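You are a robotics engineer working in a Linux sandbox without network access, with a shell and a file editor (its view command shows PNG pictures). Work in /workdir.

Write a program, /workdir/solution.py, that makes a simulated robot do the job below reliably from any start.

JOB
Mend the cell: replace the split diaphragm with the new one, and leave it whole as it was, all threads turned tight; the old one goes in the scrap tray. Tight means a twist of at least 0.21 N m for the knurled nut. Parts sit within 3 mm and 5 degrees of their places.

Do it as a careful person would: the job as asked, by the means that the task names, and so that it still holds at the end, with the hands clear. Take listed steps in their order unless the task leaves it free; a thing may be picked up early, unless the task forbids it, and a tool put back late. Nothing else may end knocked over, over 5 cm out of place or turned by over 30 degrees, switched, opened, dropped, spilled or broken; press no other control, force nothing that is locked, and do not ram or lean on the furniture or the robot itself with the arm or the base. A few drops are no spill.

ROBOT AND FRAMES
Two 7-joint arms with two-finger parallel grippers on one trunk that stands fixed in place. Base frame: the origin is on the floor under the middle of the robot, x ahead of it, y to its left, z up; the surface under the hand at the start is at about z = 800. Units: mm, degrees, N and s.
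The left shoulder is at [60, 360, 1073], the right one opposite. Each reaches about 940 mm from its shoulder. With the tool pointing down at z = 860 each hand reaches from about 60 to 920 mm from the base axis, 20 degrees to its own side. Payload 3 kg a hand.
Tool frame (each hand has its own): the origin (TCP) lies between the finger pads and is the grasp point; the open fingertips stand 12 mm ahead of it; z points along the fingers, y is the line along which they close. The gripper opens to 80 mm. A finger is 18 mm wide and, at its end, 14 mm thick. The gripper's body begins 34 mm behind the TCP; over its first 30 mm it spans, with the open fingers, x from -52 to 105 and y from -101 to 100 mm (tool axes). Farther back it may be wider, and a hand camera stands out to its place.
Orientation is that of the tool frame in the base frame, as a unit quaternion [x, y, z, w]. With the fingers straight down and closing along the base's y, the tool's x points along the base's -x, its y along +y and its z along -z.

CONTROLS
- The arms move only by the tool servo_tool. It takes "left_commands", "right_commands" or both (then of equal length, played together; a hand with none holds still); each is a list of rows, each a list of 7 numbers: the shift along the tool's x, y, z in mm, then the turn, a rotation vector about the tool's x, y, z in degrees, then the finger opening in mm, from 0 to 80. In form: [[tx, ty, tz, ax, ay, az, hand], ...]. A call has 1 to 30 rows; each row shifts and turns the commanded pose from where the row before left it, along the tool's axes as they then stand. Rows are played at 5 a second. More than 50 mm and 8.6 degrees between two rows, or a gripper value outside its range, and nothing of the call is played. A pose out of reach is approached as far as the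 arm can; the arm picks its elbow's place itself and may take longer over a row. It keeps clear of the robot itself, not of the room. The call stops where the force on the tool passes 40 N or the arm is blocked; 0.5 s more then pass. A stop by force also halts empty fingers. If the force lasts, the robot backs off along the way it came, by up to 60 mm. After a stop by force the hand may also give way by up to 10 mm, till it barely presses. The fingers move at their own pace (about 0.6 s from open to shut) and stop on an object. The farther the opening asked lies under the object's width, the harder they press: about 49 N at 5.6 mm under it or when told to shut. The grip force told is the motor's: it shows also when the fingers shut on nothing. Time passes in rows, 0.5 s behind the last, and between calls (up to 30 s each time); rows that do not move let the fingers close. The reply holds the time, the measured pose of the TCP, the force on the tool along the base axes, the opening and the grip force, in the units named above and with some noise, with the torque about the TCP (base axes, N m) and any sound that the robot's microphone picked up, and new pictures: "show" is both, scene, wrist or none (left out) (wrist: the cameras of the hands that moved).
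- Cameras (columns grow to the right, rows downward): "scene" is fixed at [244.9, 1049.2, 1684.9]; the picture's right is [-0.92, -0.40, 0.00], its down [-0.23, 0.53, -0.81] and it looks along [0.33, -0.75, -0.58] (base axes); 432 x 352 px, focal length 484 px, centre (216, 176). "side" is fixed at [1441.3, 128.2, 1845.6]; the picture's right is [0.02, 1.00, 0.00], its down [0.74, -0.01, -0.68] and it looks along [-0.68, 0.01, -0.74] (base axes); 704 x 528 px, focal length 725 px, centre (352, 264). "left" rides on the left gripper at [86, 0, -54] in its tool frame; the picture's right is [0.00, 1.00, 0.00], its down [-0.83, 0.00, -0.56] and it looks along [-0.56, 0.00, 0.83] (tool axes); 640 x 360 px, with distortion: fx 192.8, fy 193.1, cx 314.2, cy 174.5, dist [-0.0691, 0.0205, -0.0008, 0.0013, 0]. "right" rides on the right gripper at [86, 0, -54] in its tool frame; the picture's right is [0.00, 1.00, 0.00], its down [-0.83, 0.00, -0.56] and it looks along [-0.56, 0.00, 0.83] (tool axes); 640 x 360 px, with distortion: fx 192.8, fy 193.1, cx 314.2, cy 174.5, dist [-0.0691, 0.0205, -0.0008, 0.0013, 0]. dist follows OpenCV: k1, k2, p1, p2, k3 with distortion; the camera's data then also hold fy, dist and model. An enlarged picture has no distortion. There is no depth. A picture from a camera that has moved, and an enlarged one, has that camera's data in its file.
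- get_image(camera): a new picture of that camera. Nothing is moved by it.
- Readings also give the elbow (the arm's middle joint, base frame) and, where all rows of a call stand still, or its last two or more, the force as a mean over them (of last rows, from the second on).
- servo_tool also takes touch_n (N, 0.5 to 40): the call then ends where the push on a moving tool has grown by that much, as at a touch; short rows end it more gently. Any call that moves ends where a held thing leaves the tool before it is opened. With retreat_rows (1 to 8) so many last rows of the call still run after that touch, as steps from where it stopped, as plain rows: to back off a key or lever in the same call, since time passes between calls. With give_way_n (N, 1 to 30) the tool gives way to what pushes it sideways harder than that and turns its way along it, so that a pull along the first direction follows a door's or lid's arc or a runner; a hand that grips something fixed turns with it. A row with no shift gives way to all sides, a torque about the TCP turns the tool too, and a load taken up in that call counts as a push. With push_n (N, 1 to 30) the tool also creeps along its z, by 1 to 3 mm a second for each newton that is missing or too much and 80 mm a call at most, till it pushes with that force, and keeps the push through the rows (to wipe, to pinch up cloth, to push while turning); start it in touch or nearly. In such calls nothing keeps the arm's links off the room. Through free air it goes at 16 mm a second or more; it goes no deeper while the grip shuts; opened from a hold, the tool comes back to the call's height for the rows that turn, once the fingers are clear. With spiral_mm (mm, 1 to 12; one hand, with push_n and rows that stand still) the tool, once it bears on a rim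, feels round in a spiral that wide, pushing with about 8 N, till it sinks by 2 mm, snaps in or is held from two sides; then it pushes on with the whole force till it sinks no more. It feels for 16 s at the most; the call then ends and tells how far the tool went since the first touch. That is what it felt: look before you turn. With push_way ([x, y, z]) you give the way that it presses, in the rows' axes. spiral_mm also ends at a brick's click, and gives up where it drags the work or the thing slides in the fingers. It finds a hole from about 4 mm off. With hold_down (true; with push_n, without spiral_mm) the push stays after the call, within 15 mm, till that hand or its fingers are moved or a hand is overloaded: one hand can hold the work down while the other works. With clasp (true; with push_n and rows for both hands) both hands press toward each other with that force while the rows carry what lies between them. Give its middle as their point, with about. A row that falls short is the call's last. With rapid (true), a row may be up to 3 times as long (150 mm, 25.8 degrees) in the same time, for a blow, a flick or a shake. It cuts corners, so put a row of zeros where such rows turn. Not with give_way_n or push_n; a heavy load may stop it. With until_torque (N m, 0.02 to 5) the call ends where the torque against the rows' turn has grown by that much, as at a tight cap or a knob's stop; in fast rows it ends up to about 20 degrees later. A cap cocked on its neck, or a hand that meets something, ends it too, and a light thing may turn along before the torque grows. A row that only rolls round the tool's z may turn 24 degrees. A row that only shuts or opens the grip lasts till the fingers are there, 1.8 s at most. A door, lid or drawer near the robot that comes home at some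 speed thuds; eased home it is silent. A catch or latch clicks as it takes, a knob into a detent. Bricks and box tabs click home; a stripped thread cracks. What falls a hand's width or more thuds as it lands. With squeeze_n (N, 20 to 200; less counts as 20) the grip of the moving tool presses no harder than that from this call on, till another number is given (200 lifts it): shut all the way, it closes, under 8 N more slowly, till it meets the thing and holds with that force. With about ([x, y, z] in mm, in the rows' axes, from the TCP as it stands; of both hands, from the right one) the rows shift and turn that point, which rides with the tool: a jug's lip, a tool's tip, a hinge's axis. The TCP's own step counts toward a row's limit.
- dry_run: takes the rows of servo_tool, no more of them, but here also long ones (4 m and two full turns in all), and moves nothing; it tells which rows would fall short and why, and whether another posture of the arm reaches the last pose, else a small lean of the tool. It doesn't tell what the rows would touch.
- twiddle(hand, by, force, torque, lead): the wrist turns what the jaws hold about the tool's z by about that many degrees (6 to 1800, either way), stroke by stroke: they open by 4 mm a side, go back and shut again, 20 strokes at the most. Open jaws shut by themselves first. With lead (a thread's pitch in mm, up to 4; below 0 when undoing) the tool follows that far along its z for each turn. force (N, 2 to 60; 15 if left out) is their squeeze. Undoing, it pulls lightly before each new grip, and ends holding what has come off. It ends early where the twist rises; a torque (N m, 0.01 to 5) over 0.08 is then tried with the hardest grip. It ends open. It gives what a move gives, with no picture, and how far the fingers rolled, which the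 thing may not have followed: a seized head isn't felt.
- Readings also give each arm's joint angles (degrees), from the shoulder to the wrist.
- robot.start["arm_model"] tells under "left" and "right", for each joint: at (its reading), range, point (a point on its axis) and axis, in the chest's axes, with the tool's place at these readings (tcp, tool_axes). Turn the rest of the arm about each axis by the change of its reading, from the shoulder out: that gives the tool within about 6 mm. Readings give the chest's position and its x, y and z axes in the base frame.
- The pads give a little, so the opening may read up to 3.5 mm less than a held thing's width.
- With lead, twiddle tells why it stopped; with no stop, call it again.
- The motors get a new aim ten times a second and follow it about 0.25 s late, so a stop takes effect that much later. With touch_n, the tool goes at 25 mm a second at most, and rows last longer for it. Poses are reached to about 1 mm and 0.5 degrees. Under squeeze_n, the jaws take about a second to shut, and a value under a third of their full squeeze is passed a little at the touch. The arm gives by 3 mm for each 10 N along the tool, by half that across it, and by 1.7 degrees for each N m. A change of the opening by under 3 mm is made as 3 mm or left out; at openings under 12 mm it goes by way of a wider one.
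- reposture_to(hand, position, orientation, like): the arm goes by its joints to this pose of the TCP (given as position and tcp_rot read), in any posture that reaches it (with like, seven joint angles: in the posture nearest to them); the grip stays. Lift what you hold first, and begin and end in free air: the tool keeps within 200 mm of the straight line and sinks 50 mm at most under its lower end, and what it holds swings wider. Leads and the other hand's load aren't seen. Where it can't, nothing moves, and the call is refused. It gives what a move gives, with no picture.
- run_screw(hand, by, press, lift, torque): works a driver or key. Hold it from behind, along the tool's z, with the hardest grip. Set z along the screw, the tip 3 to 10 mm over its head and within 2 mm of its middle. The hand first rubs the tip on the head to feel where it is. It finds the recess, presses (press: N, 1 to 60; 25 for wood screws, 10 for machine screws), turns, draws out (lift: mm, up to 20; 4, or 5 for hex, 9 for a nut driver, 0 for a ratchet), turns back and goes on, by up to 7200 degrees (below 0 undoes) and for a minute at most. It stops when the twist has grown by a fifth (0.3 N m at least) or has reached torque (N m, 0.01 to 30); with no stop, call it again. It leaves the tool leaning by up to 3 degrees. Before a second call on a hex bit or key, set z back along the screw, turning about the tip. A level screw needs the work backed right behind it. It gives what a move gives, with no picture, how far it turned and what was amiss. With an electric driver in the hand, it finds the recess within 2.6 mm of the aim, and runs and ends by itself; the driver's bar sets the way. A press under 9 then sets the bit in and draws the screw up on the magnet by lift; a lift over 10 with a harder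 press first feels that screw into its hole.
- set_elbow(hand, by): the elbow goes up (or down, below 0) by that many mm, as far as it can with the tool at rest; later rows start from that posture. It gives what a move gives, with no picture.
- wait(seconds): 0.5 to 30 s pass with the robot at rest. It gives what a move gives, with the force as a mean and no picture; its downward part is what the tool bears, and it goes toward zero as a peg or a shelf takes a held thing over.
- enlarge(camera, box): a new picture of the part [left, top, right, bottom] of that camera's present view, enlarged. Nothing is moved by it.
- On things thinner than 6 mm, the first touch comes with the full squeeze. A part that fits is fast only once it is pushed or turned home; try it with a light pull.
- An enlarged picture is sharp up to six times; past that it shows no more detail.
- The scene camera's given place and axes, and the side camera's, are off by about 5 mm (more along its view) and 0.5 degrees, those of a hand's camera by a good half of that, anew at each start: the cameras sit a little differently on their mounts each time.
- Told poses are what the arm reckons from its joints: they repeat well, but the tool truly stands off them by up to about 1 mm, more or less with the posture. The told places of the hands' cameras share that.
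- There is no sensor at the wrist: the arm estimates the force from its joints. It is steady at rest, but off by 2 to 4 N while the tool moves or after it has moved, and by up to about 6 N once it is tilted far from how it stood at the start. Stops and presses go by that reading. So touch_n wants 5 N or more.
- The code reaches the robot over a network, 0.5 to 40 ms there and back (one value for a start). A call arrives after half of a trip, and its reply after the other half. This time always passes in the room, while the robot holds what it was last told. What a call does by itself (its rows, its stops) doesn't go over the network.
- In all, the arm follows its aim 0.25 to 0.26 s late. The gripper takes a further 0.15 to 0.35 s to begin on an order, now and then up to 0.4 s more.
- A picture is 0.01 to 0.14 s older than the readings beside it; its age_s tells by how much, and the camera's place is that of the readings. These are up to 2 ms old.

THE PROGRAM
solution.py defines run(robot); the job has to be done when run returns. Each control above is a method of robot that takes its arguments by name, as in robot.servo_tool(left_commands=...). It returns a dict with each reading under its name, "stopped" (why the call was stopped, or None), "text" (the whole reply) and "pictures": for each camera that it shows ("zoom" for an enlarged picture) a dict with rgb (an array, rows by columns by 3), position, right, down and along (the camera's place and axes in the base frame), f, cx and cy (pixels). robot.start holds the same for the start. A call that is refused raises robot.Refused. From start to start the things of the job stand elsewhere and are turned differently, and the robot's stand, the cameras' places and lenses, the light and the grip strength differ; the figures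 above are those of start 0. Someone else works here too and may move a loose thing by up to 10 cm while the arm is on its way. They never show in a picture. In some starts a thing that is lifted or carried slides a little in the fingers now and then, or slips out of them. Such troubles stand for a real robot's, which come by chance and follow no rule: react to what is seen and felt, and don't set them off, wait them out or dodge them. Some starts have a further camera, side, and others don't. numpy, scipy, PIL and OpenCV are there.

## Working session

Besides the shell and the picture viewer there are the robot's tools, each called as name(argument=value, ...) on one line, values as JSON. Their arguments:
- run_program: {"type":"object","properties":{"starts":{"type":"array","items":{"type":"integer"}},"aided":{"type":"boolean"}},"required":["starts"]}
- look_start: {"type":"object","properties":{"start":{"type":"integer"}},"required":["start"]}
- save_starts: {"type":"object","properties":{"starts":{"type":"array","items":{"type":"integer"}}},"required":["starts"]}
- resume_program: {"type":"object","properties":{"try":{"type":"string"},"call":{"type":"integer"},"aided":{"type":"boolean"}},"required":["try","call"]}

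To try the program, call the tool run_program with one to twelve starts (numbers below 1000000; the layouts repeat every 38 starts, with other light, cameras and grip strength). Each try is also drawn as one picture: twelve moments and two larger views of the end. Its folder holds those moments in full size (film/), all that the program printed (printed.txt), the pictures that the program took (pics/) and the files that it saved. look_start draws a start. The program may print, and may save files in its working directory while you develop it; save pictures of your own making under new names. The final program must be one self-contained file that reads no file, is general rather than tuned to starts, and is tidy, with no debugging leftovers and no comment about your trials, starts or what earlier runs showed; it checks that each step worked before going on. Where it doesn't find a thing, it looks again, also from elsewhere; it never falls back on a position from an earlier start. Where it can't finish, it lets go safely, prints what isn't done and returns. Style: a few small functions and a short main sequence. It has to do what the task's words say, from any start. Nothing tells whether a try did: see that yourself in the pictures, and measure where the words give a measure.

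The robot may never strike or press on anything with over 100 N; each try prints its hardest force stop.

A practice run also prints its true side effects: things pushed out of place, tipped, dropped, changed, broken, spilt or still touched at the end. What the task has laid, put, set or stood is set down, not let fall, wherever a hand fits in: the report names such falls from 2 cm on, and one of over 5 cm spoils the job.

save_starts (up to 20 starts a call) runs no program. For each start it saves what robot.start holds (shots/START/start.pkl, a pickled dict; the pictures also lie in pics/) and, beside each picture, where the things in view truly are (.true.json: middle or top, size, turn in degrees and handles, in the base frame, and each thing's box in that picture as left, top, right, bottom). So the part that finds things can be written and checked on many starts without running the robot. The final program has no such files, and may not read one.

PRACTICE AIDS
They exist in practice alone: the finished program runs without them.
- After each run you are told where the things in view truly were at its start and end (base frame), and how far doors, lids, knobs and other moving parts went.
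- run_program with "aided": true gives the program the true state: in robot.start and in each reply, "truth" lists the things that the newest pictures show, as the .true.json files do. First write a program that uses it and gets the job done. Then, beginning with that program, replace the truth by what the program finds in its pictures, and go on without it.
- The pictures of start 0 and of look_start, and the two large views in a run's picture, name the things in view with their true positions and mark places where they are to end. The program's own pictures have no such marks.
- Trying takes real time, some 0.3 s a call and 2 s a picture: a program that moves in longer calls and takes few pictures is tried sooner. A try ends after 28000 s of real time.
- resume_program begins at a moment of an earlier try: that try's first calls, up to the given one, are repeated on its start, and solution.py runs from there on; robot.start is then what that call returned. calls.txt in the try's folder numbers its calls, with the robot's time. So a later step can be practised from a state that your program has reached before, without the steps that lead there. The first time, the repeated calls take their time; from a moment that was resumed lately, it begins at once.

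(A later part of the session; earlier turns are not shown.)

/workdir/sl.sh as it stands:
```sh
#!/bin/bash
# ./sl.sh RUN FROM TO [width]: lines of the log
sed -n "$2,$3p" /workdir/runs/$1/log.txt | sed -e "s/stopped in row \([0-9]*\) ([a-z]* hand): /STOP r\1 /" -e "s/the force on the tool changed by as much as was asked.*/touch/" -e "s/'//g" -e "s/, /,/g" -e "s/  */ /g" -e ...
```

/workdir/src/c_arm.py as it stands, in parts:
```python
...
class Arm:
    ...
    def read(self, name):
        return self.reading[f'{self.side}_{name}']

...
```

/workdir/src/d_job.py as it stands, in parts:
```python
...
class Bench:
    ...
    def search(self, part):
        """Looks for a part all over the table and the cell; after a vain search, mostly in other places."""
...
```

run_program(starts=[4567,5707,5701,5704,5706,5711,5715,5717,5718,5724,5726,5735])

```text
start 4567: the program ran to its end; ended at 906 s after 527 calls; force stops 0; side effects: none; picture: runs/056_start4567/film.png
truly, at the start (base frame, mm): new diaphragm middle [864.0, 149.0, 805.0], turned 16.0 degrees; clamp flange middle [796.0, 294.0, 869.0], turned -83.0 degrees; knurled nut middle [836.0, 299.0, 876.0], turned -83.0 degrees; knurled nut middle [761.0, 243.0, 876.0], turned -83.0 degrees; knurled nut middle [750.0, 336.0, 876.0], turned -83.0 degrees; split diaphragm middle [782.0, 293.0, 852.0], turned -83.0 degrees; scrap tray top [692.0, 34.0, 803.0], turned -20.0 degrees; scrap tray middle [692.0, 34.0, 815.0], turned -20.0 degrees
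truly, at the end (base frame, mm): new diaphragm middle [782.0, 293.0, 852.0], turned -16.0 degrees; clamp flange middle [796.0, 294.0, 869.0], turned -83.0 degrees; knurled nut middle [836.0, 299.0, 876.0], turned -49.0 degrees; knurled nut middle [761.0, 243.0, 876.0], turned -51.0 degrees; knurled nut middle [750.0, 336.0, 876.0], turned -47.0 degrees; split diaphragm middle [693.0, 33.0, 809.0], turned -147.0 degrees; scrap tray top [692.0, 34.0, 803.0], turned -20.0 degrees
A nut is tight: it withstood 0.41 N m.
A nut is tight: it withstood 0.39 N m.
A nut is tight: it withstood 0.42 N m.
The cell is mended.

start 5707: the program ran to its end; ended at 1078 s after 614 calls; force stops 0; side effects: none; picture: runs/056_start5707/film.png
truly, at the start (base frame, mm): new diaphragm middle [864.0, 149.0, 805.0], turned 16.0 degrees; clamp flange middle [796.0, 294.0, 869.0], turned -83.0 degrees; knurled nut middle [836.0, 299.0, 876.0], turned -83.0 degrees; knurled nut middle [761.0, 243.0, 876.0], turned -83.0 degrees; knurled nut middle [750.0, 336.0, 876.0], turned -83.0 degrees; split diaphragm middle [783.0, 293.0, 852.0], turned -83.0 degrees; scrap tray top [692.0, 34.0, 803.0], turned -20.0 degrees; scrap tray middle [692.0, 34.0, 815.0], turned -20.0 degrees
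truly, at the end (base frame, mm): new diaphragm middle [782.0, 293.0, 852.0], turned -17.0 degrees; clamp flange middle [796.0, 294.0, 869.0], turned -83.0 degrees; knurled nut middle [836.0, 299.0, 876.0], turned -44.0 degrees; knurled nut middle [761.0, 243.0, 876.0], turned -61.0 degrees; knurled nut middle [750.0, 336.0, 876.0], turned -38.0 degrees; split diaphragm middle [692.0, 33.0, 809.0], turned -147.0 degrees; scrap tray top [692.0, 34.0, 803.0], turned -20.0 degrees
A try to undo a nut failed: the nut slipped out of the fingers.
A try to undo a nut failed: a nut does not come off.
A nut is tight: it withstood 0.44 N m.
A nut is tight: it withstood 0.44 N m.
A nut is tight: it withstood 0.43 N m.
The cell is mended.

start 5701: the program ran to its end; ended at 1172 s after 660 calls; force stops 0; side effects: none; picture: runs/056_start5701/film.png
truly, at the start (base frame, mm): new diaphragm middle [594.0, -94.0, 805.0], turned 33.0 degrees; clamp flange middle [661.0, 33.0, 869.0], turned -92.0 degrees; knurled nut middle [702.0, 32.0, 876.0], turned -92.0 degrees; knurled nut middle [619.0, -12.0, 876.0], turned -92.0 degrees; knurled nut middle [623.0, 82.0, 876.0], turned -92.0 degrees; split diaphragm middle [648.0, 34.0, 852.0], turned -92.0 degrees; scrap tray top [614.0, -295.0, 803.0], turned -92.0 degrees; scrap tray middle [614.0, -295.0, 815.0], turned -92.0 degrees
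truly, at the end (base frame, mm): new diaphragm middle [647.0, 34.0, 852.0], turned 111.0 degrees; clamp flange middle [661.0, 33.0, 869.0], turned -92.0 degrees; knurled nut middle [702.0, 32.0, 876.0], turned -36.0 degrees; knurled nut middle [619.0, -12.0, 876.0], turned -74.0 degrees; knurled nut middle [623.0, 82.0, 876.0], turned -126.0 degrees; split diaphragm middle [614.0, -295.0, 809.0], turned -108.0 degrees; scrap tray top [613.0, -295.0, 803.0], turned -92.0 degrees; retest tray middle [550.0, -608.0, 817.0], turned -94.0 degrees; scrap tray middle [613.0, -295.0, 815.0], turned -92.0 degrees
truly, parts that move: lab balance tare button slides from 0 (shut) to 2 (open) mm: -0 at the start, -0 to -0 on the way, -0 at the end
A try to lift the flange off failed: the flange slipped out of the fingers.
A try to lift the flange off failed: the flange slipped out of the fingers.
A try to fit the flange failed: the flange is not where it was expected.
A try to screw a nut on failed: the nut slipped out of the fingers.
A try to screw a nut on failed: the nut slipped out of the fingers.
A try to screw a nut on failed: the nut slipped out of the fingers.
A nut is tight: it withstood 0.43 N m.
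A nut is tight: it withstood 0.41 N m.
A nut is tight: it withstood 0.42 N m.
The cell is mended.

start 5704: the program ran to its end; ended at 900 s after 524 calls; force stops 0; side effects: none; picture: runs/056_start5704/film.png
truly, at the start (base frame, mm): new diaphragm middle [484.0, -223.0, 805.0], turned 147.0 degrees; clamp flange middle [655.0, -32.0, 869.0], turned -96.0 degrees; knurled nut middle [696.0, -37.0, 876.0], turned -96.0 degrees; knurled nut middle [610.0, -75.0, 876.0], turned -96.0 degrees; knurled nut middle [621.0, 18.0, 876.0], turned -96.0 degrees; split diaphragm middle [642.0, -31.0, 852.0], turned -96.0 degrees; scrap tray top [587.0, -357.0, 803.0], turned -96.0 degrees; scrap tray middle [587.0, -357.0, 815.0], turned -96.0 degrees; retest tray middle [503.0, -665.0, 817.0], turned -98.0 degrees
truly, at the end (base frame, mm): new diaphragm middle [642.0, -30.0, 852.0], turned -164.0 degrees; clamp flange middle [656.0, -32.0, 869.0], turned -96.0 degrees; knurled nut middle [696.0, -37.0, 876.0], turned -82.0 degrees; knurled nut middle [610.0, -75.0, 876.0], turned -83.0 degrees; knurled nut middle [621.0, 18.0, 876.0], turned -72.0 degrees; split diaphragm middle [587.0, -357.0, 809.0], turned -101.0 degrees; scrap tray top [587.0, -357.0, 803.0], turned -96.0 degrees; retest tray middle [503.0, -665.0, 817.0], turned -98.0 degrees; scrap tray middle [587.0, -357.0, 815.0], turned -96.0 degrees
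truly, parts that move: lab balance tare button slides from 0 (shut) to 2 (open) mm: -0 at the start, -0 to -0 on the way, -0 at the end
A try to screw a nut on failed: the fingers missed the nut.
A nut is tight: it withstood 0.52 N m.
A nut is tight: it withstood 0.41 N m.
A nut is tight: it withstood 0.48 N m.
The cell is mended.

start 5706: the program ran to its end; ended at 907 s after 546 calls; force stops 0; side effects: none; picture: runs/056_start5706/film.png
truly, at the start (base frame, mm): new diaphragm middle [512.0, 168.0, 805.0], turned -77.0 degrees; clamp flange middle [698.0, 224.0, 869.0], turned -88.0 degrees; knurled nut middle [738.0, 226.0, 876.0], turned -88.0 degrees; knurled nut middle [659.0, 176.0, 876.0], turned -88.0 degrees; knurled nut middle [656.0, 270.0, 876.0], turned -88.0 degrees; split diaphragm middle [684.0, 224.0, 852.0], turned -88.0 degrees; scrap tray top [759.0, 50.0, 803.0], turned -75.0 degrees; scrap tray middle [759.0, 50.0, 815.0], turned -75.0 degrees
truly, at the end (base frame, mm): new diaphragm middle [684.0, 224.0, 852.0], turned -59.0 degrees; clamp flange middle [697.0, 225.0, 869.0], turned -88.0 degrees; knurled nut middle [738.0, 226.0, 876.0], turned -68.0 degrees; knurled nut middle [659.0, 176.0, 876.0], turned -62.0 degrees; knurled nut middle [656.0, 270.0, 876.0], turned -58.0 degrees; split diaphragm middle [759.0, 51.0, 809.0], turned -130.0 degrees; scrap tray top [760.0, 49.0, 803.0], turned -75.0 degrees; retest tray middle [639.0, -423.0, 817.0], turned -90.0 degrees
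A nut is tight: it withstood 0.40 N m.
A nut is tight: it withstood 0.45 N m.
A nut is tight: it withstood 0.42 N m.
The cell is mended.

start 5711: the program ran to its end; ended at 890 s after 517 calls; force stops 0; side effects: none; picture: runs/056_start5711/film.png
truly, at the start (base frame, mm): new diaphragm middle [674.0, -46.0, 805.0], turned 84.0 degrees; clamp flange middle [741.0, 103.0, 869.0], turned -89.0 degrees; knurled nut middle [781.0, 104.0, 876.0], turned -89.0 degrees; knurled nut middle [702.0, 55.0, 876.0], turned -89.0 degrees; knurled nut middle [699.0, 149.0, 876.0], turned -89.0 degrees; split diaphragm middle [727.0, 103.0, 852.0], turned -89.0 degrees; scrap tray top [716.0, -228.0, 803.0], turned -89.0 degrees; scrap tray middle [716.0, -228.0, 815.0], turned -89.0 degrees; retest tray middle [673.0, -544.0, 817.0], turned -91.0 degrees
truly, at the end (base frame, mm): new diaphragm middle [727.0, 103.0, 852.0], turned 94.0 degrees; clamp flange middle [741.0, 103.0, 869.0], turned -89.0 degrees; knurled nut middle [781.0, 104.0, 876.0], turned -63.0 degrees; knurled nut middle [702.0, 55.0, 876.0], turned -62.0 degrees; knurled nut middle [699.0, 149.0, 876.0], turned -152.0 degrees; split diaphragm middle [717.0, -228.0, 809.0], turned -94.0 degrees; scrap tray top [716.0, -228.0, 803.0], turned -89.0 degrees; retest tray middle [673.0, -544.0, 817.0], turned -91.0 degrees
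truly, parts that move: lab balance tare button slides from 0 (shut) to 2 (open) mm: -0 at the start, -0 to -0 on the way, -0 at the end
A nut is tight: it withstood 0.40 N m.
A nut is tight: it withstood 0.38 N m.
A nut is tight: it withstood 0.39 N m.
The cell is mended.

start 5715: the program ran to its end; ended at 910 s after 519 calls; force stops 0; side effects: none; picture: runs/056_start5715/film.png
truly, at the start (base frame, mm): new diaphragm middle [537.0, -83.0, 805.0], turned -33.0 degrees; clamp flange middle [636.0, 88.0, 869.0], turned -89.0 degrees; knurled nut middle [676.0, 89.0, 876.0], turned -89.0 degrees; knurled nut middle [596.0, 41.0, 876.0], turned -89.0 degrees; knurled nut middle [595.0, 134.0, 876.0], turned -89.0 degrees; split diaphragm middle [623.0, 88.0, 852.0], turned -89.0 degrees; scrap tray top [609.0, -242.0, 803.0], turned -89.0 degrees; scrap tray middle [609.0, -242.0, 815.0], turned -89.0 degrees; leaflet middle [866.0, 33.0, 933.0], turned -108.0 degrees
truly, at the end (base frame, mm): new diaphragm middle [623.0, 87.0, 852.0], turned 7.0 degrees; clamp flange middle [636.0, 88.0, 869.0], turned -88.0 degrees; knurled nut middle [676.0, 89.0, 876.0], turned -61.0 degrees; knurled nut middle [596.0, 41.0, 876.0], turned -66.0 degrees; knurled nut middle [595.0, 134.0, 876.0], turned -73.0 degrees; split diaphragm middle [610.0, -242.0, 809.0], turned -97.0 degrees; scrap tray top [610.0, -242.0, 803.0], turned -89.0 degrees; retest tray middle [566.0, -558.0, 817.0], turned -91.0 degrees
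truly, parts that move: lab balance tare button slides from 0 (shut) to 2 (open) mm: -0 at the start, -0 to -0 on the way, -0 at the end
A nut is tight: it withstood 0.51 N m.
A nut is tight: it withstood 0.44 N m.
A nut is tight: it withstood 0.40 N m.
The cell is mended.

start 5717: the program ran to its end; ended at 887 s after 528 calls; force stops 0; side effects: none; picture: runs/056_start5717/film.png
truly, at the start (base frame, mm): new diaphragm middle [792.0, 136.0, 805.0], turned 148.0 degrees; clamp flange middle [780.0, 270.0, 869.0], turned -85.0 degrees; knurled nut middle [820.0, 274.0, 876.0], turned -85.0 degrees; knurled nut middle [744.0, 220.0, 876.0], turned -85.0 degrees; knurled nut middle [735.0, 313.0, 876.0], turned -85.0 degrees; split diaphragm middle [766.0, 269.0, 852.0], turned -85.0 degrees; scrap tray top [668.0, -6.0, 803.0], turned 10.0 degrees; scrap tray middle [668.0, -6.0, 815.0], turned 10.0 degrees
truly, at the end (base frame, mm): new diaphragm middle [766.0, 269.0, 852.0], turned -100.0 degrees; clamp flange middle [780.0, 270.0, 869.0], turned -85.0 degrees; knurled nut middle [820.0, 274.0, 876.0], turned -62.0 degrees; knurled nut middle [744.0, 220.0, 876.0], turned -61.0 degrees; knurled nut middle [735.0, 313.0, 876.0], turned -40.0 degrees; split diaphragm middle [670.0, -6.0, 809.0], turned -114.0 degrees; scrap tray top [668.0, -7.0, 803.0], turned 10.0 degrees
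A nut is tight: it withstood 0.50 N m.
A nut is tight: it withstood 0.41 N m.
A nut is tight: it withstood 0.44 N m.
The cell is mended.

start 5718: the program ran to its end; ended at 926 s after 543 calls; force stops 0; side effects: none; picture: runs/056_start5718/film.png
truly, at the start (base frame, mm): new diaphragm middle [712.0, 19.0, 805.0], turned -177.0 degrees; clamp flange middle [696.0, 151.0, 869.0], turned -85.0 degrees; knurled nut middle [736.0, 155.0, 876.0], turned -85.0 degrees; knurled nut middle [660.0, 101.0, 876.0], turned -85.0 degrees; knurled nut middle [651.0, 194.0, 876.0], turned -85.0 degrees; split diaphragm middle [683.0, 150.0, 852.0], turned -85.0 degrees; scrap tray top [680.0, -114.0, 803.0], turned 65.0 degrees; scrap tray middle [680.0, -114.0, 815.0], turned 65.0 degrees
truly, at the end (base frame, mm): new diaphragm middle [683.0, 150.0, 852.0], turned -85.0 degrees; clamp flange middle [696.0, 152.0, 869.0], turned -85.0 degrees; knurled nut middle [736.0, 155.0, 876.0], turned -72.0 degrees; knurled nut middle [660.0, 101.0, 876.0], turned -47.0 degrees; knurled nut middle [651.0, 194.0, 876.0], turned -69.0 degrees; split diaphragm middle [680.0, -114.0, 809.0], turned -169.0 degrees; scrap tray top [681.0, -114.0, 803.0], turned 65.0 degrees; retest tray middle [673.0, -499.0, 817.0], turned -87.0 degrees
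A try to screw a nut on failed: the nut is not where it was expected.
A nut is tight: it withstood 0.36 N m.
A nut is tight: it withstood 0.40 N m.
A nut is tight: it withstood 0.47 N m.
The cell is mended.

start 5724: the program ran to its end; ended at 984 s after 558 calls; force stops 0; side effects: none; picture: runs/056_start5724/film.png
truly, at the start (base frame, mm): new diaphragm middle [685.0, 56.0, 805.0], turned -45.0 degrees; clamp flange middle [796.0, 234.0, 869.0], turned -87.0 degrees; knurled nut middle [836.0, 236.0, 876.0], turned -87.0 degrees; knurled nut middle [758.0, 186.0, 876.0], turned -87.0 degrees; knurled nut middle [753.0, 279.0, 876.0], turned -87.0 degrees; split diaphragm middle [782.0, 234.0, 852.0], turned -87.0 degrees; scrap tray top [779.0, -97.0, 803.0], turned -87.0 degrees; scrap tray middle [779.0, -97.0, 815.0], turned -87.0 degrees; retest tray middle [745.0, -414.0, 817.0], turned -89.0 degrees
truly, at the end (base frame, mm): new diaphragm middle [783.0, 233.0, 852.0], turned -20.0 degrees; clamp flange middle [796.0, 235.0, 869.0], turned -87.0 degrees; knurled nut middle [836.0, 236.0, 876.0], turned -59.0 degrees; knurled nut middle [758.0, 186.0, 876.0], turned -150.0 degrees; knurled nut middle [753.0, 279.0, 876.0], turned -55.0 degrees; split diaphragm middle [777.0, -97.0, 809.0], turned -113.0 degrees; scrap tray top [775.0, -94.0, 803.0], turned -87.0 degrees
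truly, parts that move: lab balance tare button slides from 0 (shut) to 2 (open) mm: -0 at the start, -0 to -0 on the way, -0 at the end
A try to fit the new diaphragm failed: the new diaphragm does not come free.
A try to fit the flange failed: the fingers missed the flange.
A nut is tight: it withstood 0.47 N m.
A nut is tight: it withstood 0.44 N m.
A nut is tight: it withstood 0.50 N m.
The cell is mended.

start 5726: the program ran to its end; ended at 908 s after 525 calls; force stops 0; side effects: none; picture: runs/056_start5726/film.png
truly, at the start (base frame, mm): new diaphragm middle [488.0, 191.0, 805.0], turned 128.0 degrees; clamp flange middle [655.0, 129.0, 869.0], turned -83.0 degrees; knurled nut middle [696.0, 134.0, 876.0], turned -83.0 degrees; knurled nut middle [621.0, 78.0, 876.0], turned -83.0 degrees; knurled nut middle [610.0, 171.0, 876.0], turned -83.0 degrees; split diaphragm middle [642.0, 128.0, 852.0], turned -83.0 degrees; scrap tray top [660.0, -202.0, 803.0], turned -83.0 degrees; scrap tray middle [660.0, -202.0, 815.0], turned -83.0 degrees; retest tray middle [646.0, -521.0, 817.0], turned -85.0 degrees
truly, at the end (base frame, mm): new diaphragm middle [642.0, 128.0, 852.0], turned 159.0 degrees; clamp flange middle [655.0, 129.0, 869.0], turned -83.0 degrees; knurled nut middle [696.0, 134.0, 876.0], turned -61.0 degrees; knurled nut middle [621.0, 78.0, 876.0], turned -56.0 degrees; knurled nut middle [610.0, 171.0, 876.0], turned -59.0 degrees; split diaphragm middle [660.0, -204.0, 809.0], turned -85.0 degrees; scrap tray top [661.0, -202.0, 803.0], turned -83.0 degrees; retest tray middle [646.0, -521.0, 817.0], turned -85.0 degrees
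truly, parts that move: lab balance tare button slides from 0 (shut) to 2 (open) mm: -0 at the start, -0 to -0 on the way, -0 at the end
A nut is tight: it withstood 0.44 N m.
A nut is tight: it withstood 0.40 N m.
A nut is tight: it withstood 0.38 N m.
The cell is mended.

start 5735: the program ran to its end; ended at 1096 s after 607 calls; force stops 0; side effects: none; picture: runs/056_start5735/film.png
truly, at the start (base frame, mm): new diaphragm middle [660.0, 34.0, 805.0], turned -101.0 degrees; clamp flange middle [681.0, 163.0, 869.0], turned -93.0 degrees; knurled nut middle [722.0, 161.0, 876.0], turned -93.0 degrees; knurled nut middle [639.0, 119.0, 876.0], turned -93.0 degrees; knurled nut middle [644.0, 212.0, 876.0], turned -93.0 degrees; split diaphragm middle [668.0, 164.0, 852.0], turned -93.0 degrees; scrap tray top [541.0, -75.0, 803.0], turned 101.0 degrees; scrap tray middle [541.0, -75.0, 815.0], turned 101.0 degrees; retest tray middle [566.0, -477.0, 817.0], turned -95.0 degrees
truly, at the end (base frame, mm): new diaphragm middle [668.0, 164.0, 852.0], turned -160.0 degrees; clamp flange middle [682.0, 163.0, 869.0], turned -93.0 degrees; knurled nut middle [722.0, 161.0, 876.0], turned -65.0 degrees; knurled nut middle [639.0, 119.0, 876.0], turned -75.0 degrees; knurled nut middle [644.0, 212.0, 876.0], turned -170.0 degrees; split diaphragm middle [541.0, -75.0, 809.0], turned -135.0 degrees; scrap tray top [542.0, -75.0, 803.0], turned 101.0 degrees; retest tray middle [566.0, -477.0, 817.0], turned -95.0 degrees
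A try to screw a nut on failed: the nut slipped out of the fingers.
A nut is tight: it withstood 0.39 N m.
A nut is tight: it withstood 0.40 N m.
A nut is tight: it withstood 0.46 N m.
The cell is mended.
```

```bash
cd /workdir && n=$(grep -n "SETBACK" runs/056_start5707/log.txt | head -1 | cut -d: -f1); ./sl.sh 056_start5707 $((n-8)) $((n+32)) 150; echo ...; n=$(grep -n "does not come off" runs/056_start5707/log.txt | head -1 | cut -d: -f1); ./sl.sh 056_start5707 $((n-9)) $((n+16)) 150
```

```text
 139.5 #66 l 14 {} p [835.7,299.7,892.5] F [2.4,-0.9,-1.5] o 37.1 0.1 j [-11,59,28,58,-25,68,-176] 
 140.8 #67 l 1 {squeeze_n: 200} p [835.6,299.4,892.6] F [1.7,-1.7,-1.6] o 26.3 32.6 j [-11,59,28,58,-25,68,-176] 
 143.8 #68 l 12 {rapid: True} p [836.2,299.7,893.8] F [0.7,-1.2,-7.8] o 26.3 33.1 j [13,56,-15,59,14,66,85] 
 145.7 #69 l 1 {} p [836.2,299.7,893.9] F [0.8,-1.6,-1.6] o 36.4 0.0 j [13,56,-15,59,14,66,85] 
 149.1 #70 l 14 {} p [836.3,299.5,892.9] F [1.6,-0.6,-0.5] o 36.4 0.1 j [-11,59,28,58,-25,68,-176] 
 150.2 #71 l 1 {squeeze_n: 200} p [836.4,299.3,892.9] F [1.8,-1.0,-0.7] o 27.0 36.7 j [-11,59,27,58,-25,68,-176] 
 153.1 #72 l 12 {rapid: True} p [836.3,299.7,896.4] F [2.3,-1.1,-2.7] o 27.0 36.4 j [13,56,-15,59,14,67,85] 
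 154.8 #73 l 6 {touch_n: 10} p [836.6,299.6,916.2] F [-0.4,-1.4,-2.6] o 18.4 0.1 j [13,55,-15,58,13,68,85] STOP r6 the held thing left the tool; the c
 154.8 SETBACK the nut slipped out of the fingers
 156.3 #74 l 1 {} p [836.7,299.5,916.2] F [-0.5,-1.4,-2.6] o 79.6 0.0 j [13,55,-15,58,13,68,85] 
 157.1 #75 r 1 {} p [376.2,-502.8,1127.0] F [-0.2,-2.4,-0.2] o 79.9 0.1 j [-6,-40,-15,146,-10,73,-15] 
 161.4 #76 l 19 {rapid: True} p [736.2,299.8,1100.6] F [2.7,-1.0,-2.2] o 79.6 0.1 j [9,23,-5,83,2,74,4] 
 161.4 TRUTH []
 161.4 LIKELY #77 nut [array([849.93,298.99,865. ]),array([888.93,298.99,810. ]),array([786.93,201.49,810. ])]
 165.1 #78 l 12 {rapid: True} p [842.4,299.7,994.8] F [-0.7,-1.5,-1.3] o 79.6 0.1 j [8,54,-9,46,7,80,42] 
 167.7 #80 l 10 {rapid: True} p [842.2,299.4,994.8] F [0.4,-2.5,-1.8] o 79.6 0.1 j [3,54,4,46,-3,80,-44] 
 167.7 SIGHT #81 nut 2 near [849.93 298.99 871. ] -> OK mid [836.29 299.35 883.72] tilt [ 2. 21.] yaw 86 q82% e13 rival 37 5.5 []
 180.3 #82 l 14 {rapid: True} p [835.7,299.5,928.2] F [1.2,0.1,-0.6] o 79.6 0.0 j [-8,55,23,58,-20,70,-179] 
 182.2 #83 l 1 {} p [835.7,299.4,928.3] F [1.1,0.1,-0.3] o 36.7 0.2 j [-8,55,23,58,-20,70,-179] 
 183.9 #84 l 6 {touch_n: 8} p [835.4,299.3,905.5] F [-0.4,0.0,-1.3] o 36.7 0.0 j [-8,56,23,59,-20,68,-178] 
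 185.0 #85 l 3 {touch_n: 8} p [836.5,299.3,896.9] F [1.0,-0.2,-1.4] o 36.7 0.0 j [-8,57,22,59,-20,67,-178] 
 186.0 #86 l 2 {touch_n: 8} p [835.8,300.5,893.1] F [1.6,-0.7,0.5] o 36.7 0.0 j [-8,57,22,59,-20,67,-178] 
 186.9 #87 l 1 {squeeze_n: 200} p [835.6,299.4,893.2] F [1.9,-2.8,-0.1] o 27.4 35.2 j [-8,57,22,59,-20,67,-178] 
 189.8 #88 l 12 {} p [836.0,300.9,896.6] F [4.3,-0.8,-3.3] o 26.6 32.0 j [16,57,-21,59,19,67,82] 
 191.0 #89 l 6 {touch_n: 10} p [836.1,300.1,896.1] F [2.5,-0.6,-3.0] o 26.3 38.7 j [16,57,-21,59,19,67,82] STOP r3 touch
 192.1 #90 l 1 {} p [836.0,300.2,897.3] F [0.2,0.3,-1.4] o 36.4 0.1 j [16,57,-21,58,19,68,82] 
 195.5 #91 l 14 {} p [835.7,300.1,892.9] F [0.6,-0.4,0.7] o 36.4 0.1 j [-9,58,23,59,-21,67,-178] 
 196.6 #92 l 1 {squeeze_n: 200} p [835.7,299.7,893.0] F [0.7,-1.5,0.2] o 27.4 37.0 j [-9,58,23,59,-21,67,-178] 
 199.5 #93 l 12 {rapid: True} p [836.0,299.9,896.7] F [1.1,-0.4,-2.8] o 26.3 33.5 j [16,57,-21,58,19,67,83] 
 200.7 #94 l 6 {touch_n: 10} p [836.0,299.9,896.7] F [2.4,-1.3,-0.4] o 26.3 32.8 j [16,57,-20,58,19,67,82] STOP r3 touch
 201.8 #95 l 1 {} p [836.1,300.0,897.1] F [1.9,-0.8,1.2] o 36.4 0.1 j [16,57,-20,58,19,67,82] 
 205.2 #96 l 14 {} p [835.9,299.5,893.6] F [1.3,-0.9,-0.8] o 36.4 0.0 j [-9,58,24,59,-21,67,-178] 
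 206.3 #97 l 1 {squeeze_n: 200} p [835.9,299.4,893.6] F [1.5,-2.4,-1.7] o 27.0 36.5 j [-9,58,24,59,-21,67,-178] 
 209.2 #98 l 12 {rapid: True} p [836.1,300.6,896.9] F [-0.5,-0.9,-1.8] o 26.3 33.3 j [16,57,-21,59,19,67,83] 
 210.4 #99 l 6 {touch_n: 10} p [836.0,300.4,896.7] F [0.8,-1.9,-0.8] o 26.3 33.1 j [16,57,-21,59,19,67,82] STOP r3 touch
 211.5 #100 l 1 {} p [836.0,300.4,897.7] F [1.0,0.0,-2.0] o 36.4 0.1 j [16,57,-21,59,19,67,82] 
 214.8 #101 l 14 {} p [835.9,299.7,893.3] F [2.0,-0.3,-0.4] o 36.4 0.0 j [-9,58,23,59,-21,67,-178] 
 216.0 #102 l 1 {squeeze_n: 200} p [835.9,299.4,893.4] F [2.0,-0.5,-0.2] o 27.4 36.2 j [-9,58,23,59,-21,67,-178] 
 218.9 #103 l 12 {rapid: True} p [836.3,300.5,897.1] F [0.7,0.3,-2.2] o 26.3 32.8 j [16,57,-21,59,19,67,82] 
 220.0 #104 l 6 {touch_n: 10} p [836.3,300.3,896.9] F [0.6,-1.5,-1.9] o 26.3 41.8 j [16,57,-21,58,19,67,82] STOP r3 touch
 221.2 #105 l 1 {} p [836.2,300.2,897.0] F [0.9,-0.9,-0.6] o 36.4 0.1 j [16,57,-21,59,19,67,82] 
...
 275.4 #132 l 12 {rapid: True} p [836.3,300.6,896.6] F [-0.2,0.0,-2.3] o 26.3 32.9 j [14,56,-16,59,14,67,84] 
 276.6 #133 l 6 {touch_n: 10} p [836.2,300.3,896.5] F [1.2,1.0,-1.5] o 26.3 41.0 j [14,56,-16,58,14,67,84] STOP r3 touch
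 277.7 #134 l 1 {} p [836.3,300.1,896.8] F [1.5,0.5,-0.6] o 36.4 0.1 j [14,56,-16,58,14,67,84] 
 281.1 #135 l 14 {} p [836.4,299.7,892.8] F [1.2,-1.4,-0.7] o 36.4 0.1 j [-10,59,26,58,-24,68,-177] 
 282.2 #136 l 1 {squeeze_n: 200} p [836.4,299.2,892.9] F [1.4,-2.1,-0.9] o 27.4 36.9 j [-10,59,26,58,-24,68,-177] 
 285.3 #137 l 12 {rapid: True} p [836.1,300.5,896.5] F [-0.3,0.4,-1.9] o 26.3 32.7 j [13,56,-16,59,14,67,84] 
 286.4 #138 l 6 {touch_n: 10} p [836.0,300.1,896.4] F [2.0,-1.3,-1.5] o 26.3 33.1 j [13,56,-16,59,14,67,84] STOP r3 touch
 287.8 #139 l 1 {} p [836.0,300.1,896.4] F [1.9,-1.0,-0.1] o 36.4 0.1 j [13,56,-16,59,14,67,84] 
 291.1 #140 l 14 {} p [835.9,299.8,893.5] F [1.4,-0.5,-0.8] o 36.4 0.0 j [-11,59,27,58,-25,68,-176] 
 291.1 SETBACK a nut does not come off
 292.1 #141 set_elbow l p [836.0,300.2,893.7] F [1.3,-0.8,-2.5] j [-6,57,19,59,-17,67,-179]
 293.9 #142 l 6 {} p [836.1,299.4,927.8] F [1.0,1.0,-1.3] o 36.4 0.1 j [-6,55,19,58,-17,70,-179] 
 294.6 #143 l 1 {} p [836.1,299.4,927.7] F [1.0,1.0,-1.3] o 36.4 0.1 j [-6,55,19,58,-17,70,-179] 
 296.4 #144 l 6 {touch_n: 8} p [836.0,299.3,904.7] F [0.8,-0.7,-0.3] o 36.4 0.1 j [-6,56,19,58,-17,68,-179] 
 297.5 #145 l 3 {touch_n: 8} p [835.9,300.2,897.6] F [1.1,-1.8,-0.3] o 36.4 0.1 j [-6,57,19,59,-17,67,-179] 
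 298.4 #146 l 2 {touch_n: 8} p [836.1,299.7,892.8] F [1.0,-1.6,0.9] o 36.4 0.1 j [-6,57,19,59,-17,67,-179] 
 299.6 #147 l 1 {squeeze_n: 200} p [836.1,299.5,892.9] F [0.6,-1.3,-0.1] o 27.4 36.8 j [-6,57,19,59,-17,67,-179] 
 302.5 #148 l 12 {} p [836.1,299.6,896.0] F [3.0,0.3,-3.0] o 26.3 33.3 j [18,58,-24,58,22,68,81] 
 303.6 #149 l 6 {touch_n: 10} p [836.1,299.6,895.7] F [1.1,-4.4,-1.3] o 26.3 40.8 j [18,58,-24,58,22,68,82] STOP r3 touch
 304.6 #150 l 1 {} p [836.4,299.6,896.4] F [2.4,-3.6,-0.5] o 36.4 0.1 j [18,58,-24,58,22,68,82] 
 307.9 #151 l 14 {} p [836.1,298.6,892.8] F [0.5,-2.1,-1.9] o 36.4 0.1 j [-8,58,21,58,-19,67,-179] 
 309.0 #152 l 1 {squeeze_n: 200} p [835.9,299.5,892.8] F [1.1,-1.2,-2.0] o 27.4 36.9 j [-8,58,21,58,-19,67,-179] 
 311.9 #153 l 12 {rapid: True} p [836.1,299.6,896.0] F [-0.5,-0.3,-2.1] o 26.3 33.0 j [17,57,-22,59,20,67,82] 
 313.1 #154 l 6 {touch_n: 10} p [836.1,299.7,895.9] F [0.3,-1.9,-1.0] o 26.3 32.9 j [17,57,-22,59,20,67,82] STOP r3 touch
 314.2 #155 l 1 {} p [836.1,299.6,895.9] F [0.2,-1.4,-0.2] o 36.4 0.1 j [17,57,-22,59,20,67,82] 
 317.6 #156 l 14 {} p [836.0,299.8,892.2] F [0.8,-1.3,-0.8] o 36.4 0.0 j [-8,58,22,58,-20,67,-178] 
```

```bash
cd /workdir && n=$(grep -n "SETBACK" runs/056_start5724/log.txt | head -1 | cut -d: -f1); ./sl.sh 056_start5724 $((n-10)) $((n+10)) 150
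```

```text
 469.5 #225 l 25 {} p [684.5,53.6,875.8] F [-0.3,0.5,-0.9] o 63.0 0.2 j [19,39,9,92,-8,50,4] 
 470.6 #226 l 1 {} p [684.4,53.6,875.8] F [-0.3,0.4,-0.9] o 68.0 0.1 j [18,39,9,92,-8,50,4] 
 470.6 SIGHT #227 new diaphragm 1 near [684.16 54.15 811.93] -> OK mid [683.94 54.19 805.47] tilt [ 1. -174.] yaw 63 q92% e8 []
 473.4 #228 l 11 {touch_n: 8} p [684.5,54.0,826.3] F [0.7,0.2,-0.2] o 68.0 0.1 j [19,44,8,91,-8,46,5] 
 474.5 #229 l 3 {touch_n: 8} p [684.6,54.0,818.6] F [0.6,1.7,1.2] o 68.0 0.1 j [19,45,8,91,-8,45,5] 
 475.4 #230 l 2 {touch_n: 8} p [683.1,54.3,813.8] F [1.6,0.4,-0.1] o 68.0 0.0 j [19,45,8,92,-8,44,5] 
 477.0 #231 l 1 {squeeze_n: 45} p [683.1,54.3,814.1] F [1.1,1.3,0.5] o 45.7 3.0 j [19,45,8,92,-8,44,5] 
 477.4 #232 l 9 {touch_n: 20} p [683.0,54.4,815.3] F [0.9,1.4,-0.8] o 45.0 3.4 j [19,45,8,92,-8,44,5] STOP r1 the held thing left the tool; the comman
 478.3 #233 l 2 {touch_n: 25} p [683.0,54.4,814.0] F [1.4,0.4,-0.6] o 45.0 4.4 j [19,45,8,92,-8,44,5] 
 479.4 #234 l 1 {} p [683.0,54.4,814.0] F [1.6,0.3,-0.9] o 63.0 0.0 j [19,45,8,92,-8,44,5] 
 479.4 SETBACK the new diaphragm does not come free
 481.5 #235 l 7 {} p [684.1,54.4,874.0] F [0.6,1.1,-0.9] o 63.0 0.0 j [18,39,9,92,-7,50,4] 
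 482.6 #236 l 1 {} p [684.1,54.4,874.1] F [0.7,1.0,-0.9] o 68.0 0.0 j [18,39,9,92,-7,50,4] 
 482.6 SIGHT #237 new diaphragm 1 near [684.03 54.2 810.97] -> OK mid [683.83 53.91 805.54] tilt [ 1. 166.] yaw 63 q94% e8 []
 485.5 #238 l 11 {touch_n: 8} p [684.0,54.4,826.2] F [0.8,-0.4,-1.4] o 68.0 0.1 j [19,44,8,92,-8,45,5] 
 486.6 #239 l 3 {touch_n: 8} p [684.1,53.3,818.0] F [0.9,0.5,-1.2] o 68.0 0.0 j [19,45,8,91,-8,45,5] 
 487.5 #240 l 2 {touch_n: 8} p [684.2,54.6,814.2] F [1.2,1.1,-0.1] o 68.0 0.1 j [19,45,8,91,-8,44,5] 
 488.8 #241 l 1 {squeeze_n: 45} p [684.3,54.7,814.6] F [1.1,1.0,0.3] o 43.6 4.6 j [19,45,8,91,-8,44,5] 
 491.1 #242 l 9 {touch_n: 20} p [683.6,54.1,849.5] F [1.0,0.9,-1.9] o 43.6 4.7 j [19,41,9,92,-8,47,5] 
 495.7 #243 l 20 {} p [782.5,232.9,897.0] F [1.8,0.1,0.0] o 43.6 4.8 j [9,44,2,79,-1,57,12] 
 495.7 SIGHT #244 new diaphragm 1 near [782.21 232.36 893. ] -> OK mid [783.17 232.95 887.43] tilt [ 1. -95.] yaw 2 q82% e7 []
```

```bash
cd /workdir && n=$(grep -n "does not come off" runs/056_start5707/log.txt | head -1 | cut -d: -f1); ./sl.sh 056_start5707 $((n+17)) $((n+40)) 150; grep -E "#(72|73|88|89|93|94|98|99) " runs/056_start5707/log.txt | cut -c1-420; echo; grep -h -c "l 6 {'touch_n': 10}.*force on the tool changed" runs/0[345]*/log.txt | sort | uniq -c; grep -l "l 6 {'touch_n': 10}.*force on the tool changed" runs/0[345]*/log.txt
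```

```text
 318.5 #157 l 1 {squeeze_n: 200} p [836.0,299.3,892.5] F [0.0,-2.2,-0.5] o 27.4 37.2 j [-8,58,22,59,-20,67,-178] 
 321.4 #158 l 12 {rapid: True} p [836.2,300.2,896.3] F [0.7,0.5,-3.6] o 26.3 33.0 j [16,57,-21,59,19,67,82] 
 322.6 #159 l 6 {touch_n: 10} p [836.1,300.2,896.2] F [2.8,-0.5,-3.3] o 26.3 33.4 j [16,57,-21,59,19,67,82] STOP r3 touch
 323.5 #160 l 1 {} p [836.3,300.0,896.7] F [2.8,-0.6,-1.7] o 36.4 0.1 j [16,57,-21,58,19,67,82] 
 326.8 #161 l 14 {} p [836.7,300.0,892.4] F [0.5,-1.9,-1.9] o 36.4 0.1 j [-8,58,23,58,-21,67,-178] 
 327.9 #162 l 1 {squeeze_n: 200} p [836.7,299.5,892.8] F [0.0,-2.5,-1.5] o 27.4 37.3 j [-8,58,23,58,-21,67,-178] 
 330.9 #163 l 12 {rapid: True} p [836.2,299.2,896.5] F [0.8,-0.2,-1.8] o 26.3 32.9 j [16,57,-21,59,19,67,82] 
 332.0 #164 l 6 {touch_n: 10} p [836.2,299.3,896.2] F [0.7,-1.9,-1.5] o 26.3 40.6 j [16,57,-21,58,19,67,82] STOP r3 touch
 333.2 #165 l 1 {} p [836.2,299.4,897.3] F [1.1,-0.5,-0.8] o 36.4 0.1 j [16,57,-21,58,19,68,82] 
 336.5 #166 l 14 {} p [835.5,299.6,893.4] F [0.8,-0.4,-1.6] o 36.4 0.1 j [-9,58,23,59,-21,67,-178] 
 337.6 #167 l 1 {squeeze_n: 200} p [835.6,299.6,893.5] F [0.3,-0.8,-1.6] o 27.0 36.3 j [-9,58,23,59,-21,67,-178] 
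 340.6 #168 l 12 {rapid: True} p [836.2,299.2,896.7] F [0.9,-2.2,-2.0] o 26.3 33.5 j [16,57,-20,59,19,67,83] 
 342.3 #169 l 6 {touch_n: 10} p [836.2,299.9,917.0] F [1.9,-0.5,-4.6] o 26.3 32.4 j [16,56,-21,58,18,69,83] 
 342.3 ===== lay the nut aside call 169
 343.6 #170 set_elbow l p [836.3,300.2,916.7] F [1.0,-2.5,-2.8] j [10,54,-10,58,9,68,86]
 348.7 #171 l 22 {rapid: True} p [691.6,432.3,854.8] F [1.2,-1.6,-0.3] o 25.9 40.1 j [-11,32,5,108,-4,41,-15] 
 348.7 SIGHT #172 nut 1 near [692.43 432.99 855. ] -> OK mid [692.35 432.14 838.08] tilt [ 0. 163.] yaw -11 q84% e10 []
 350.4 #173 l 5 {touch_n: 6} p [690.9,432.4,835.2] F [1.5,-1.5,-1.3] o 25.9 40.3 j [-11,34,5,108,-4,38,-15] 
 352.4 #174 l 8 {touch_n: 6} p [690.8,432.5,826.5] F [0.8,-1.5,-0.4] o 25.9 39.9 j [-11,34,4,108,-4,37,-15] STOP r7 touch
 353.5 #175 l 1 {} p [690.7,432.6,826.4] F [0.9,-1.7,-0.3] o 36.7 0.1 j [-11,34,4,108,-4,37,-15] 
 355.1 #176 l 5 {} p [691.3,432.4,887.1] F [2.1,-1.8,-4.2] o 36.7 0.2 j [-11,28,5,108,-3,44,-15] 
 355.1 SIGHT #177 nut 1 near [692.43 432.99 820. ] -> OK mid [690.97 432.45 810.55] tilt [ 0. 177.] yaw -11 q86% e9 []
 355.1 ===== undo a nut call 177
 358.9 #178 l 16 {rapid: True} p [750.0,335.9,927.4] F [-0.3,-0.6,-2.5] o 36.7 0.0 j [-26,39,34,92,-25,58,-172] 
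 153.1   #72 l 12 {'rapid': True} p [836.3, 299.7, 896.4] F [2.3, -1.1, -2.7] T [0.07, 0.36, 0.04] o 27.0 36.4 j [13, 56, -15, 59, 14, 67, 85]  
 154.8   #73 l 6 {'touch_n': 10} p [836.6, 299.6, 916.2] F [-0.4, -1.4, -2.6] T [0.14, -0.01, 0.06] o 18.4 0.1 j [13, 55, -15, 58, 13, 68, 85] stopped in row 6 (left hand): the held thing left the tool; the commanded pose is now the  
 189.8   #88 l 12 {} p [836.0, 300.9, 896.6] F [4.3, -0.8, -3.3] T [0.2, 0.43, -0.23] o 26.6 32.0 j [16, 57, -21, 59, 19, 67, 82]  
 191.0   #89 l 6 {'touch_n': 10} p [836.1, 300.1, 896.1] F [2.5, -0.6, -3.0] T [0.02, 0.37, 0.08] o 26.3 38.7 j [16, 57, -21, 59, 19, 67, 82] stopped in row 3 (left hand): the force on the tool changed by as much as was asked; the c 
 199.5   #93 l 12 {'rapid': True} p [836.0, 299.9, 896.7] F [1.1, -0.4, -2.8] T [0.25, 0.18, 0.04] o 26.3 33.5 j [16, 57, -21, 58, 19, 67, 83]  
 200.7   #94 l 6 {'touch_n': 10} p [836.0, 299.9, 896.7] F [2.4, -1.3, -0.4] T [0.01, 0.39, 0.08] o 26.3 32.8 j [16, 57, -20, 58, 19, 67, 82] stopped in row 3 (left hand): the force on the tool changed by as much as was asked; the c 
 209.2   #98 l 12 {'rapid': True} p [836.1, 300.6, 896.9] F [-0.5, -0.9, -1.8] T [0.14, 0.12, 0.0] o 26.3 33.3 j [16, 57, -21, 59, 19, 67, 83]  
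 210.4   #99 l 6 {'touch_n': 10} p [836.0, 300.4, 896.7] F [0.8, -1.9, -0.8] T [0.04, 0.3, 0.04] o 26.3 33.1 j [16, 57, -21, 59, 19, 67, 82] stopped in row 3 (left hand): the force on the tool changed by as much as was asked; the c 

    104 0
      3 1
      2 14
      4 2
      1 4
runs/035_start31/log.txt
runs/036_start12/log.txt
runs/036_start24/log.txt
runs/036_start31/log.txt
runs/039_start1916/log.txt
runs/039_start1922/log.txt
runs/047_start2311/log.txt
runs/047_start2315/log.txt
runs/054_start4562/log.txt
runs/056_start5707/log.txt
```

```bash
cd /workdir && cat > /tmp/t5.py <<'EOF'
import re,sys,numpy as np
num=lambda s:[float(x) for x in re.findall(r'-?\d+\.?\d*',s)]
for run in sys.argv[1:]:
    log=open(f'/workdir/runs/{run}/log.txt').read()
    for k,part in enumerate(log.split('===== undo a nut')[1:]):
        L=part.split('=====')[0].split('\n')
        if not any("l 6 {'touch_n': 10}" in l and 'force on the tool changed' in l for l in L): continue
        g=lambda l,t:num(re.search(r' %s (\[.*?\])'%t,l).group(1)); o=lambda l:re.search(r' o (\S+) (\S+)',l).groups()
        print(run,'nut',k)
        out=[]
        for i,l in enumerate(L):
            if 'SETBACK' in l: out.append('|'+l[15:35]+'|')
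            if "'squeeze_n': 200" in l:
                n=L[i+1]; out.append('%s>%s up%.1f Fz%.0f T%.2f%s'%(o(l)[0],o(n)[0],g(n,'p')[2]-g(l,'p')[2],g(n,'F')[2],g(n,'T')[2],' STOP' if 'force on the tool changed' in L[i+2] else ''))
        print('   grip',o(n)[1],'; '.join(out))
EOF
python3 /tmp/t5.py 035_start31 036_start12 036_start24 036_start31 039_start1916 039_start1922 047_start2311 047_start2315 054_start4562 056_start5707
```

```text
035_start31 nut 0
   grip 35.6 27.1>25.7 up0.8 Fz-5 T-0.05; 26.7>26.7 up0.8 Fz-3 T0.04; 27.1>27.1 up1.1 Fz-4 T0.01; 26.1>26.1 up1.2 Fz-3 T0.11; 27.1>27.1 up1.3 Fz-4 T0.10; 27.1>27.1 up1.0 Fz-4 T0.02; 26.1>26.1 up1.1 Fz-3 T-0.03; 27.1>27.1 up3.8 Fz0 T0.04; |the nut slipped out |; 27.4>27.1 up3.0 Fz1 T-0.28 STOP; 27.1>27.1 up3.0 Fz0 T-0.39 STOP; 27.1>26.4 up3.1 Fz-2 T0.02
036_start12 nut 0
   grip 32.5 27.0>25.8 up1.4 Fz-4 T0.03; 26.7>26.7 up1.0 Fz-5 T0.01; 27.3>27.3 up1.0 Fz-3 T0.10; 26.4>26.4 up1.2 Fz-6 T0.07; 27.0>27.0 up1.0 Fz-4 T-0.02; 27.3>27.3 up0.8 Fz-4 T0.10; 26.4>26.4 up0.7 Fz-5 T0.10; 27.0>27.0 up3.2 Fz-1 T-0.03; |the nut slipped out |; 27.3>26.4 up3.3 Fz-1 T-0.26 STOP; 27.3>27.3 up2.8 Fz-1 T0.00
036_start24 nut 2
   grip 31.2 26.3>25.9 up0.9 Fz-3 T-0.08; 26.6>26.6 up0.9 Fz-4 T-0.07; 27.2>27.2 up1.1 Fz-6 T-0.20; 26.3>26.3 up1.1 Fz-6 T-0.20; 27.0>26.8 up1.0 Fz-5 T-0.28; 27.4>27.4 up0.9 Fz-5 T-0.26; 26.5>26.3 up0.8 Fz-4 T-0.17; 27.2>27.2 up4.4 Fz0 T-0.30; |the nut slipped out |; 27.4>27.0 up4.1 Fz2 T-0.24 STOP; 27.4>26.8 up2.9 Fz1 T-0.74 STOP; 27.2>26.3 up3.7 Fz-0 T-0.44 STOP; 27.2>26.3 up3.0 Fz-1 T-0.57 STOP; 27.2>26.3 up2.8 Fz-1 T-0.44 STOP; 27.2>26.3 up2.8 Fz-0 T-0.52 STOP; 27.2>27.2 up3.6 Fz0 T-0.23; |the nut slipped out |; 27.4>27.0 up3.0 Fz-3 T-0.63 STOP; 27.4>26.3 up3.2 Fz1 T-0.55 STOP; |the nut slipped out |; 27.2>26.3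 up3.1 Fz0 T-0.42 STOP; 27.2>26.3 up3.1 Fz0 T-0.36 STOP; 27.4>26.3 up3.3 Fz1 T-0.61 STOP; 27.2>26.3 up3.5 Fz1 T-0.54 STOP; 27.2>26.3 up3.3 Fz0 T-0.37 STOP; 27.2>26.3 up3.3 Fz0 T-0.49 STOP; 27.2>26.3 up3.3 Fz1 T-0.38
036_start31 nut 0
   grip 40.0 27.1>25.7 up0.6 Fz-4 T0.02; 26.7>26.7 up1.2 Fz-5 T0.02; 27.1>26.7 up1.2 Fz-4 T0.01; 26.1>26.1 up0.7 Fz-4 T0.02; 27.1>27.1 up1.3 Fz-6 T-0.01; 27.1>27.1 up1.0 Fz-6 T0.05; 26.1>26.1 up0.9 Fz-6 T-0.02; 27.1>27.1 up2.9 Fz0 T0.01; |the nut slipped out |; 27.1>27.1 up3.3 Fz1 T-0.39 STOP; 27.1>26.7 up3.5 Fz-1 T-0.16 STOP; 27.4>27.1 up2.7 Fz1 T-0.01
039_start1916 nut 1
   grip 36.7 25.7>25.7 up1.6 Fz-2 T0.00; 26.5>26.5 up1.6 Fz-4 T0.09; 27.3>27.3 up2.0 Fz-3 T-0.02; 26.1>26.1 up1.5 Fz-2 T-0.03; 26.9>26.9 up1.7 Fz-2 T0.06; 27.3>27.3 up1.6 Fz-3 T-0.07; 26.1>26.1 up1.7 Fz-3 T-0.03; 26.9>26.9 up3.2 Fz-0 T0.01; |the nut slipped out |; 27.3>26.5 up3.0 Fz-0 T-0.26 STOP; 27.3>26.1 up3.2 Fz-0 T-0.17 STOP; 27.3>27.3 up3.4 Fz1 T-0.04
039_start1922 nut 0
   grip 37.1 26.6>25.9 up1.0 Fz-6 T-0.02; 26.6>26.6 up1.1 Fz-9 T0.08; 27.2>27.2 up1.1 Fz-6 T0.00; 26.2>26.2 up1.0 Fz-6 T-0.04; 26.9>26.9 up1.2 Fz-6 T-0.07; 27.2>27.2 up1.0 Fz-6 T0.06; 26.2>26.2 up0.9 Fz-6 T-0.04; 27.2>26.9 up3.2 Fz-1 T-0.01; |the nut slipped out |; 27.2>26.6 up3.2 Fz-1 T-0.56 STOP; 27.2>26.9 up3.5 Fz-1 T-0.04
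047_start2311 nut 1
   grip 35.6 26.9>26.9 up1.3 Fz-4 T0.17; 26.0>25.8 up1.4 Fz-3 T0.29; 27.0>27.0 up1.0 Fz-3 T0.06; 27.2>27.2 up1.0 Fz-2 T0.19; 26.4>26.2 up1.1 Fz-6 T0.05; 27.0>27.0 up1.1 Fz-3 T0.17; 27.2>27.2 up1.2 Fz-3 T0.22; 26.4>26.4 up3.4 Fz1 T0.13; |the nut slipped out |; 27.0>26.5 up3.4 Fz2 T0.19 STOP; 27.0>26.5 up3.4 Fz1 T0.14 STOP; 27.0>26.5 up3.7 Fz-1 T0.26 STOP; 27.0>26.5 up3.3 Fz1 T0.13 STOP; 27.0>27.0 up3.2 Fz2 T0.11
047_start2315 nut 1
   grip 33.3 25.9>25.9 up1.0 Fz-6 T0.18; 26.8>26.8 up1.2 Fz-8 T-0.09; 27.2>27.1 up1.1 Fz-6 T0.03; 26.2>26.2 up1.3 Fz-4 T-0.01; 27.0>27.0 up1.0 Fz-6 T-0.04; 27.2>27.2 up1.1 Fz-6 T-0.04; 26.3>26.3 up0.9 Fz-7 T-0.06; 27.0>27.0 up3.7 Fz-1 T-0.03; |the nut slipped out |; 27.4>26.9 up3.7 Fz-1 T-0.38 STOP; 27.4>27.4 up2.7 Fz-1 T0.01
054_start4562 nut 1
   grip 37.0 26.0>25.8 up1.0 Fz-6 T0.19; 26.6>26.6 up1.1 Fz-5 T0.12; 26.9>26.9 up1.0 Fz-4 T0.20; 26.3>26.0 up0.9 Fz-4 T0.24; 26.9>26.9 up0.8 Fz-6 T0.04; 27.2>27.2 up1.1 Fz-4 T0.10; 26.3>26.3 up0.8 Fz-6 T0.08; 27.2>26.9 up3.7 Fz0 T0.11; |the nut slipped out |; 27.2>26.9 up3.1 Fz0 T-0.23 STOP; 27.4>26.9 up3.7 Fz0 T-0.42 STOP; 27.4>27.4 up2.5 Fz1 T0.12
056_start5707 nut 0
   grip 33.5 25.9>25.9 up1.2 Fz-5 T0.10; 27.0>27.0 up1.1 Fz-6 T0.00; 27.0>27.0 up1.4 Fz-5 T0.05; 26.3>26.3 up0.9 Fz-6 T0.01; 27.0>27.0 up1.0 Fz-8 T0.12; 27.4>27.4 up1.0 Fz-8 T0.15; 26.3>26.3 up1.2 Fz-8 T0.16; 27.0>27.0 up3.5 Fz-3 T0.04; |the nut slipped out |; 27.4>26.6 up3.4 Fz-3 T-0.23 STOP; 27.4>26.3 up3.7 Fz-3 T0.04 STOP; 27.0>26.3 up3.3 Fz-2 T0.00 STOP; 27.4>26.3 up3.7 Fz-2 T0.21 STOP; 27.0>26.3 up3.1 Fz-1 T0.03 STOP; 27.0>26.3 up3.1 Fz-4 T0.00 STOP; 27.0>26.3 up2.3 Fz-2 T-0.15; 27.4>26.3 up3.4 Fz-2 T0.01 STOP; 27.4>26.3 up3.6 Fz-3 T-0.06 STOP; 27.4>26.3 up3.6 Fz-2 T0.03 STOP; 27.4>26.3 up3.6 Fz-2 T-0.04 STOP; |a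 nut does not come |; 27.4>26.3 up3.1 Fz-3 T-0.05 STOP; 27.4>26.3 up3.2 Fz-2 T0.10 STOP; 27.4>26.3 up3.8 Fz-4 T-0.01 STOP; 27.4>26.3 up3.7 Fz-2 T0.06 STOP; 27.0>26.3 up3.2 Fz-2 T0.05
```

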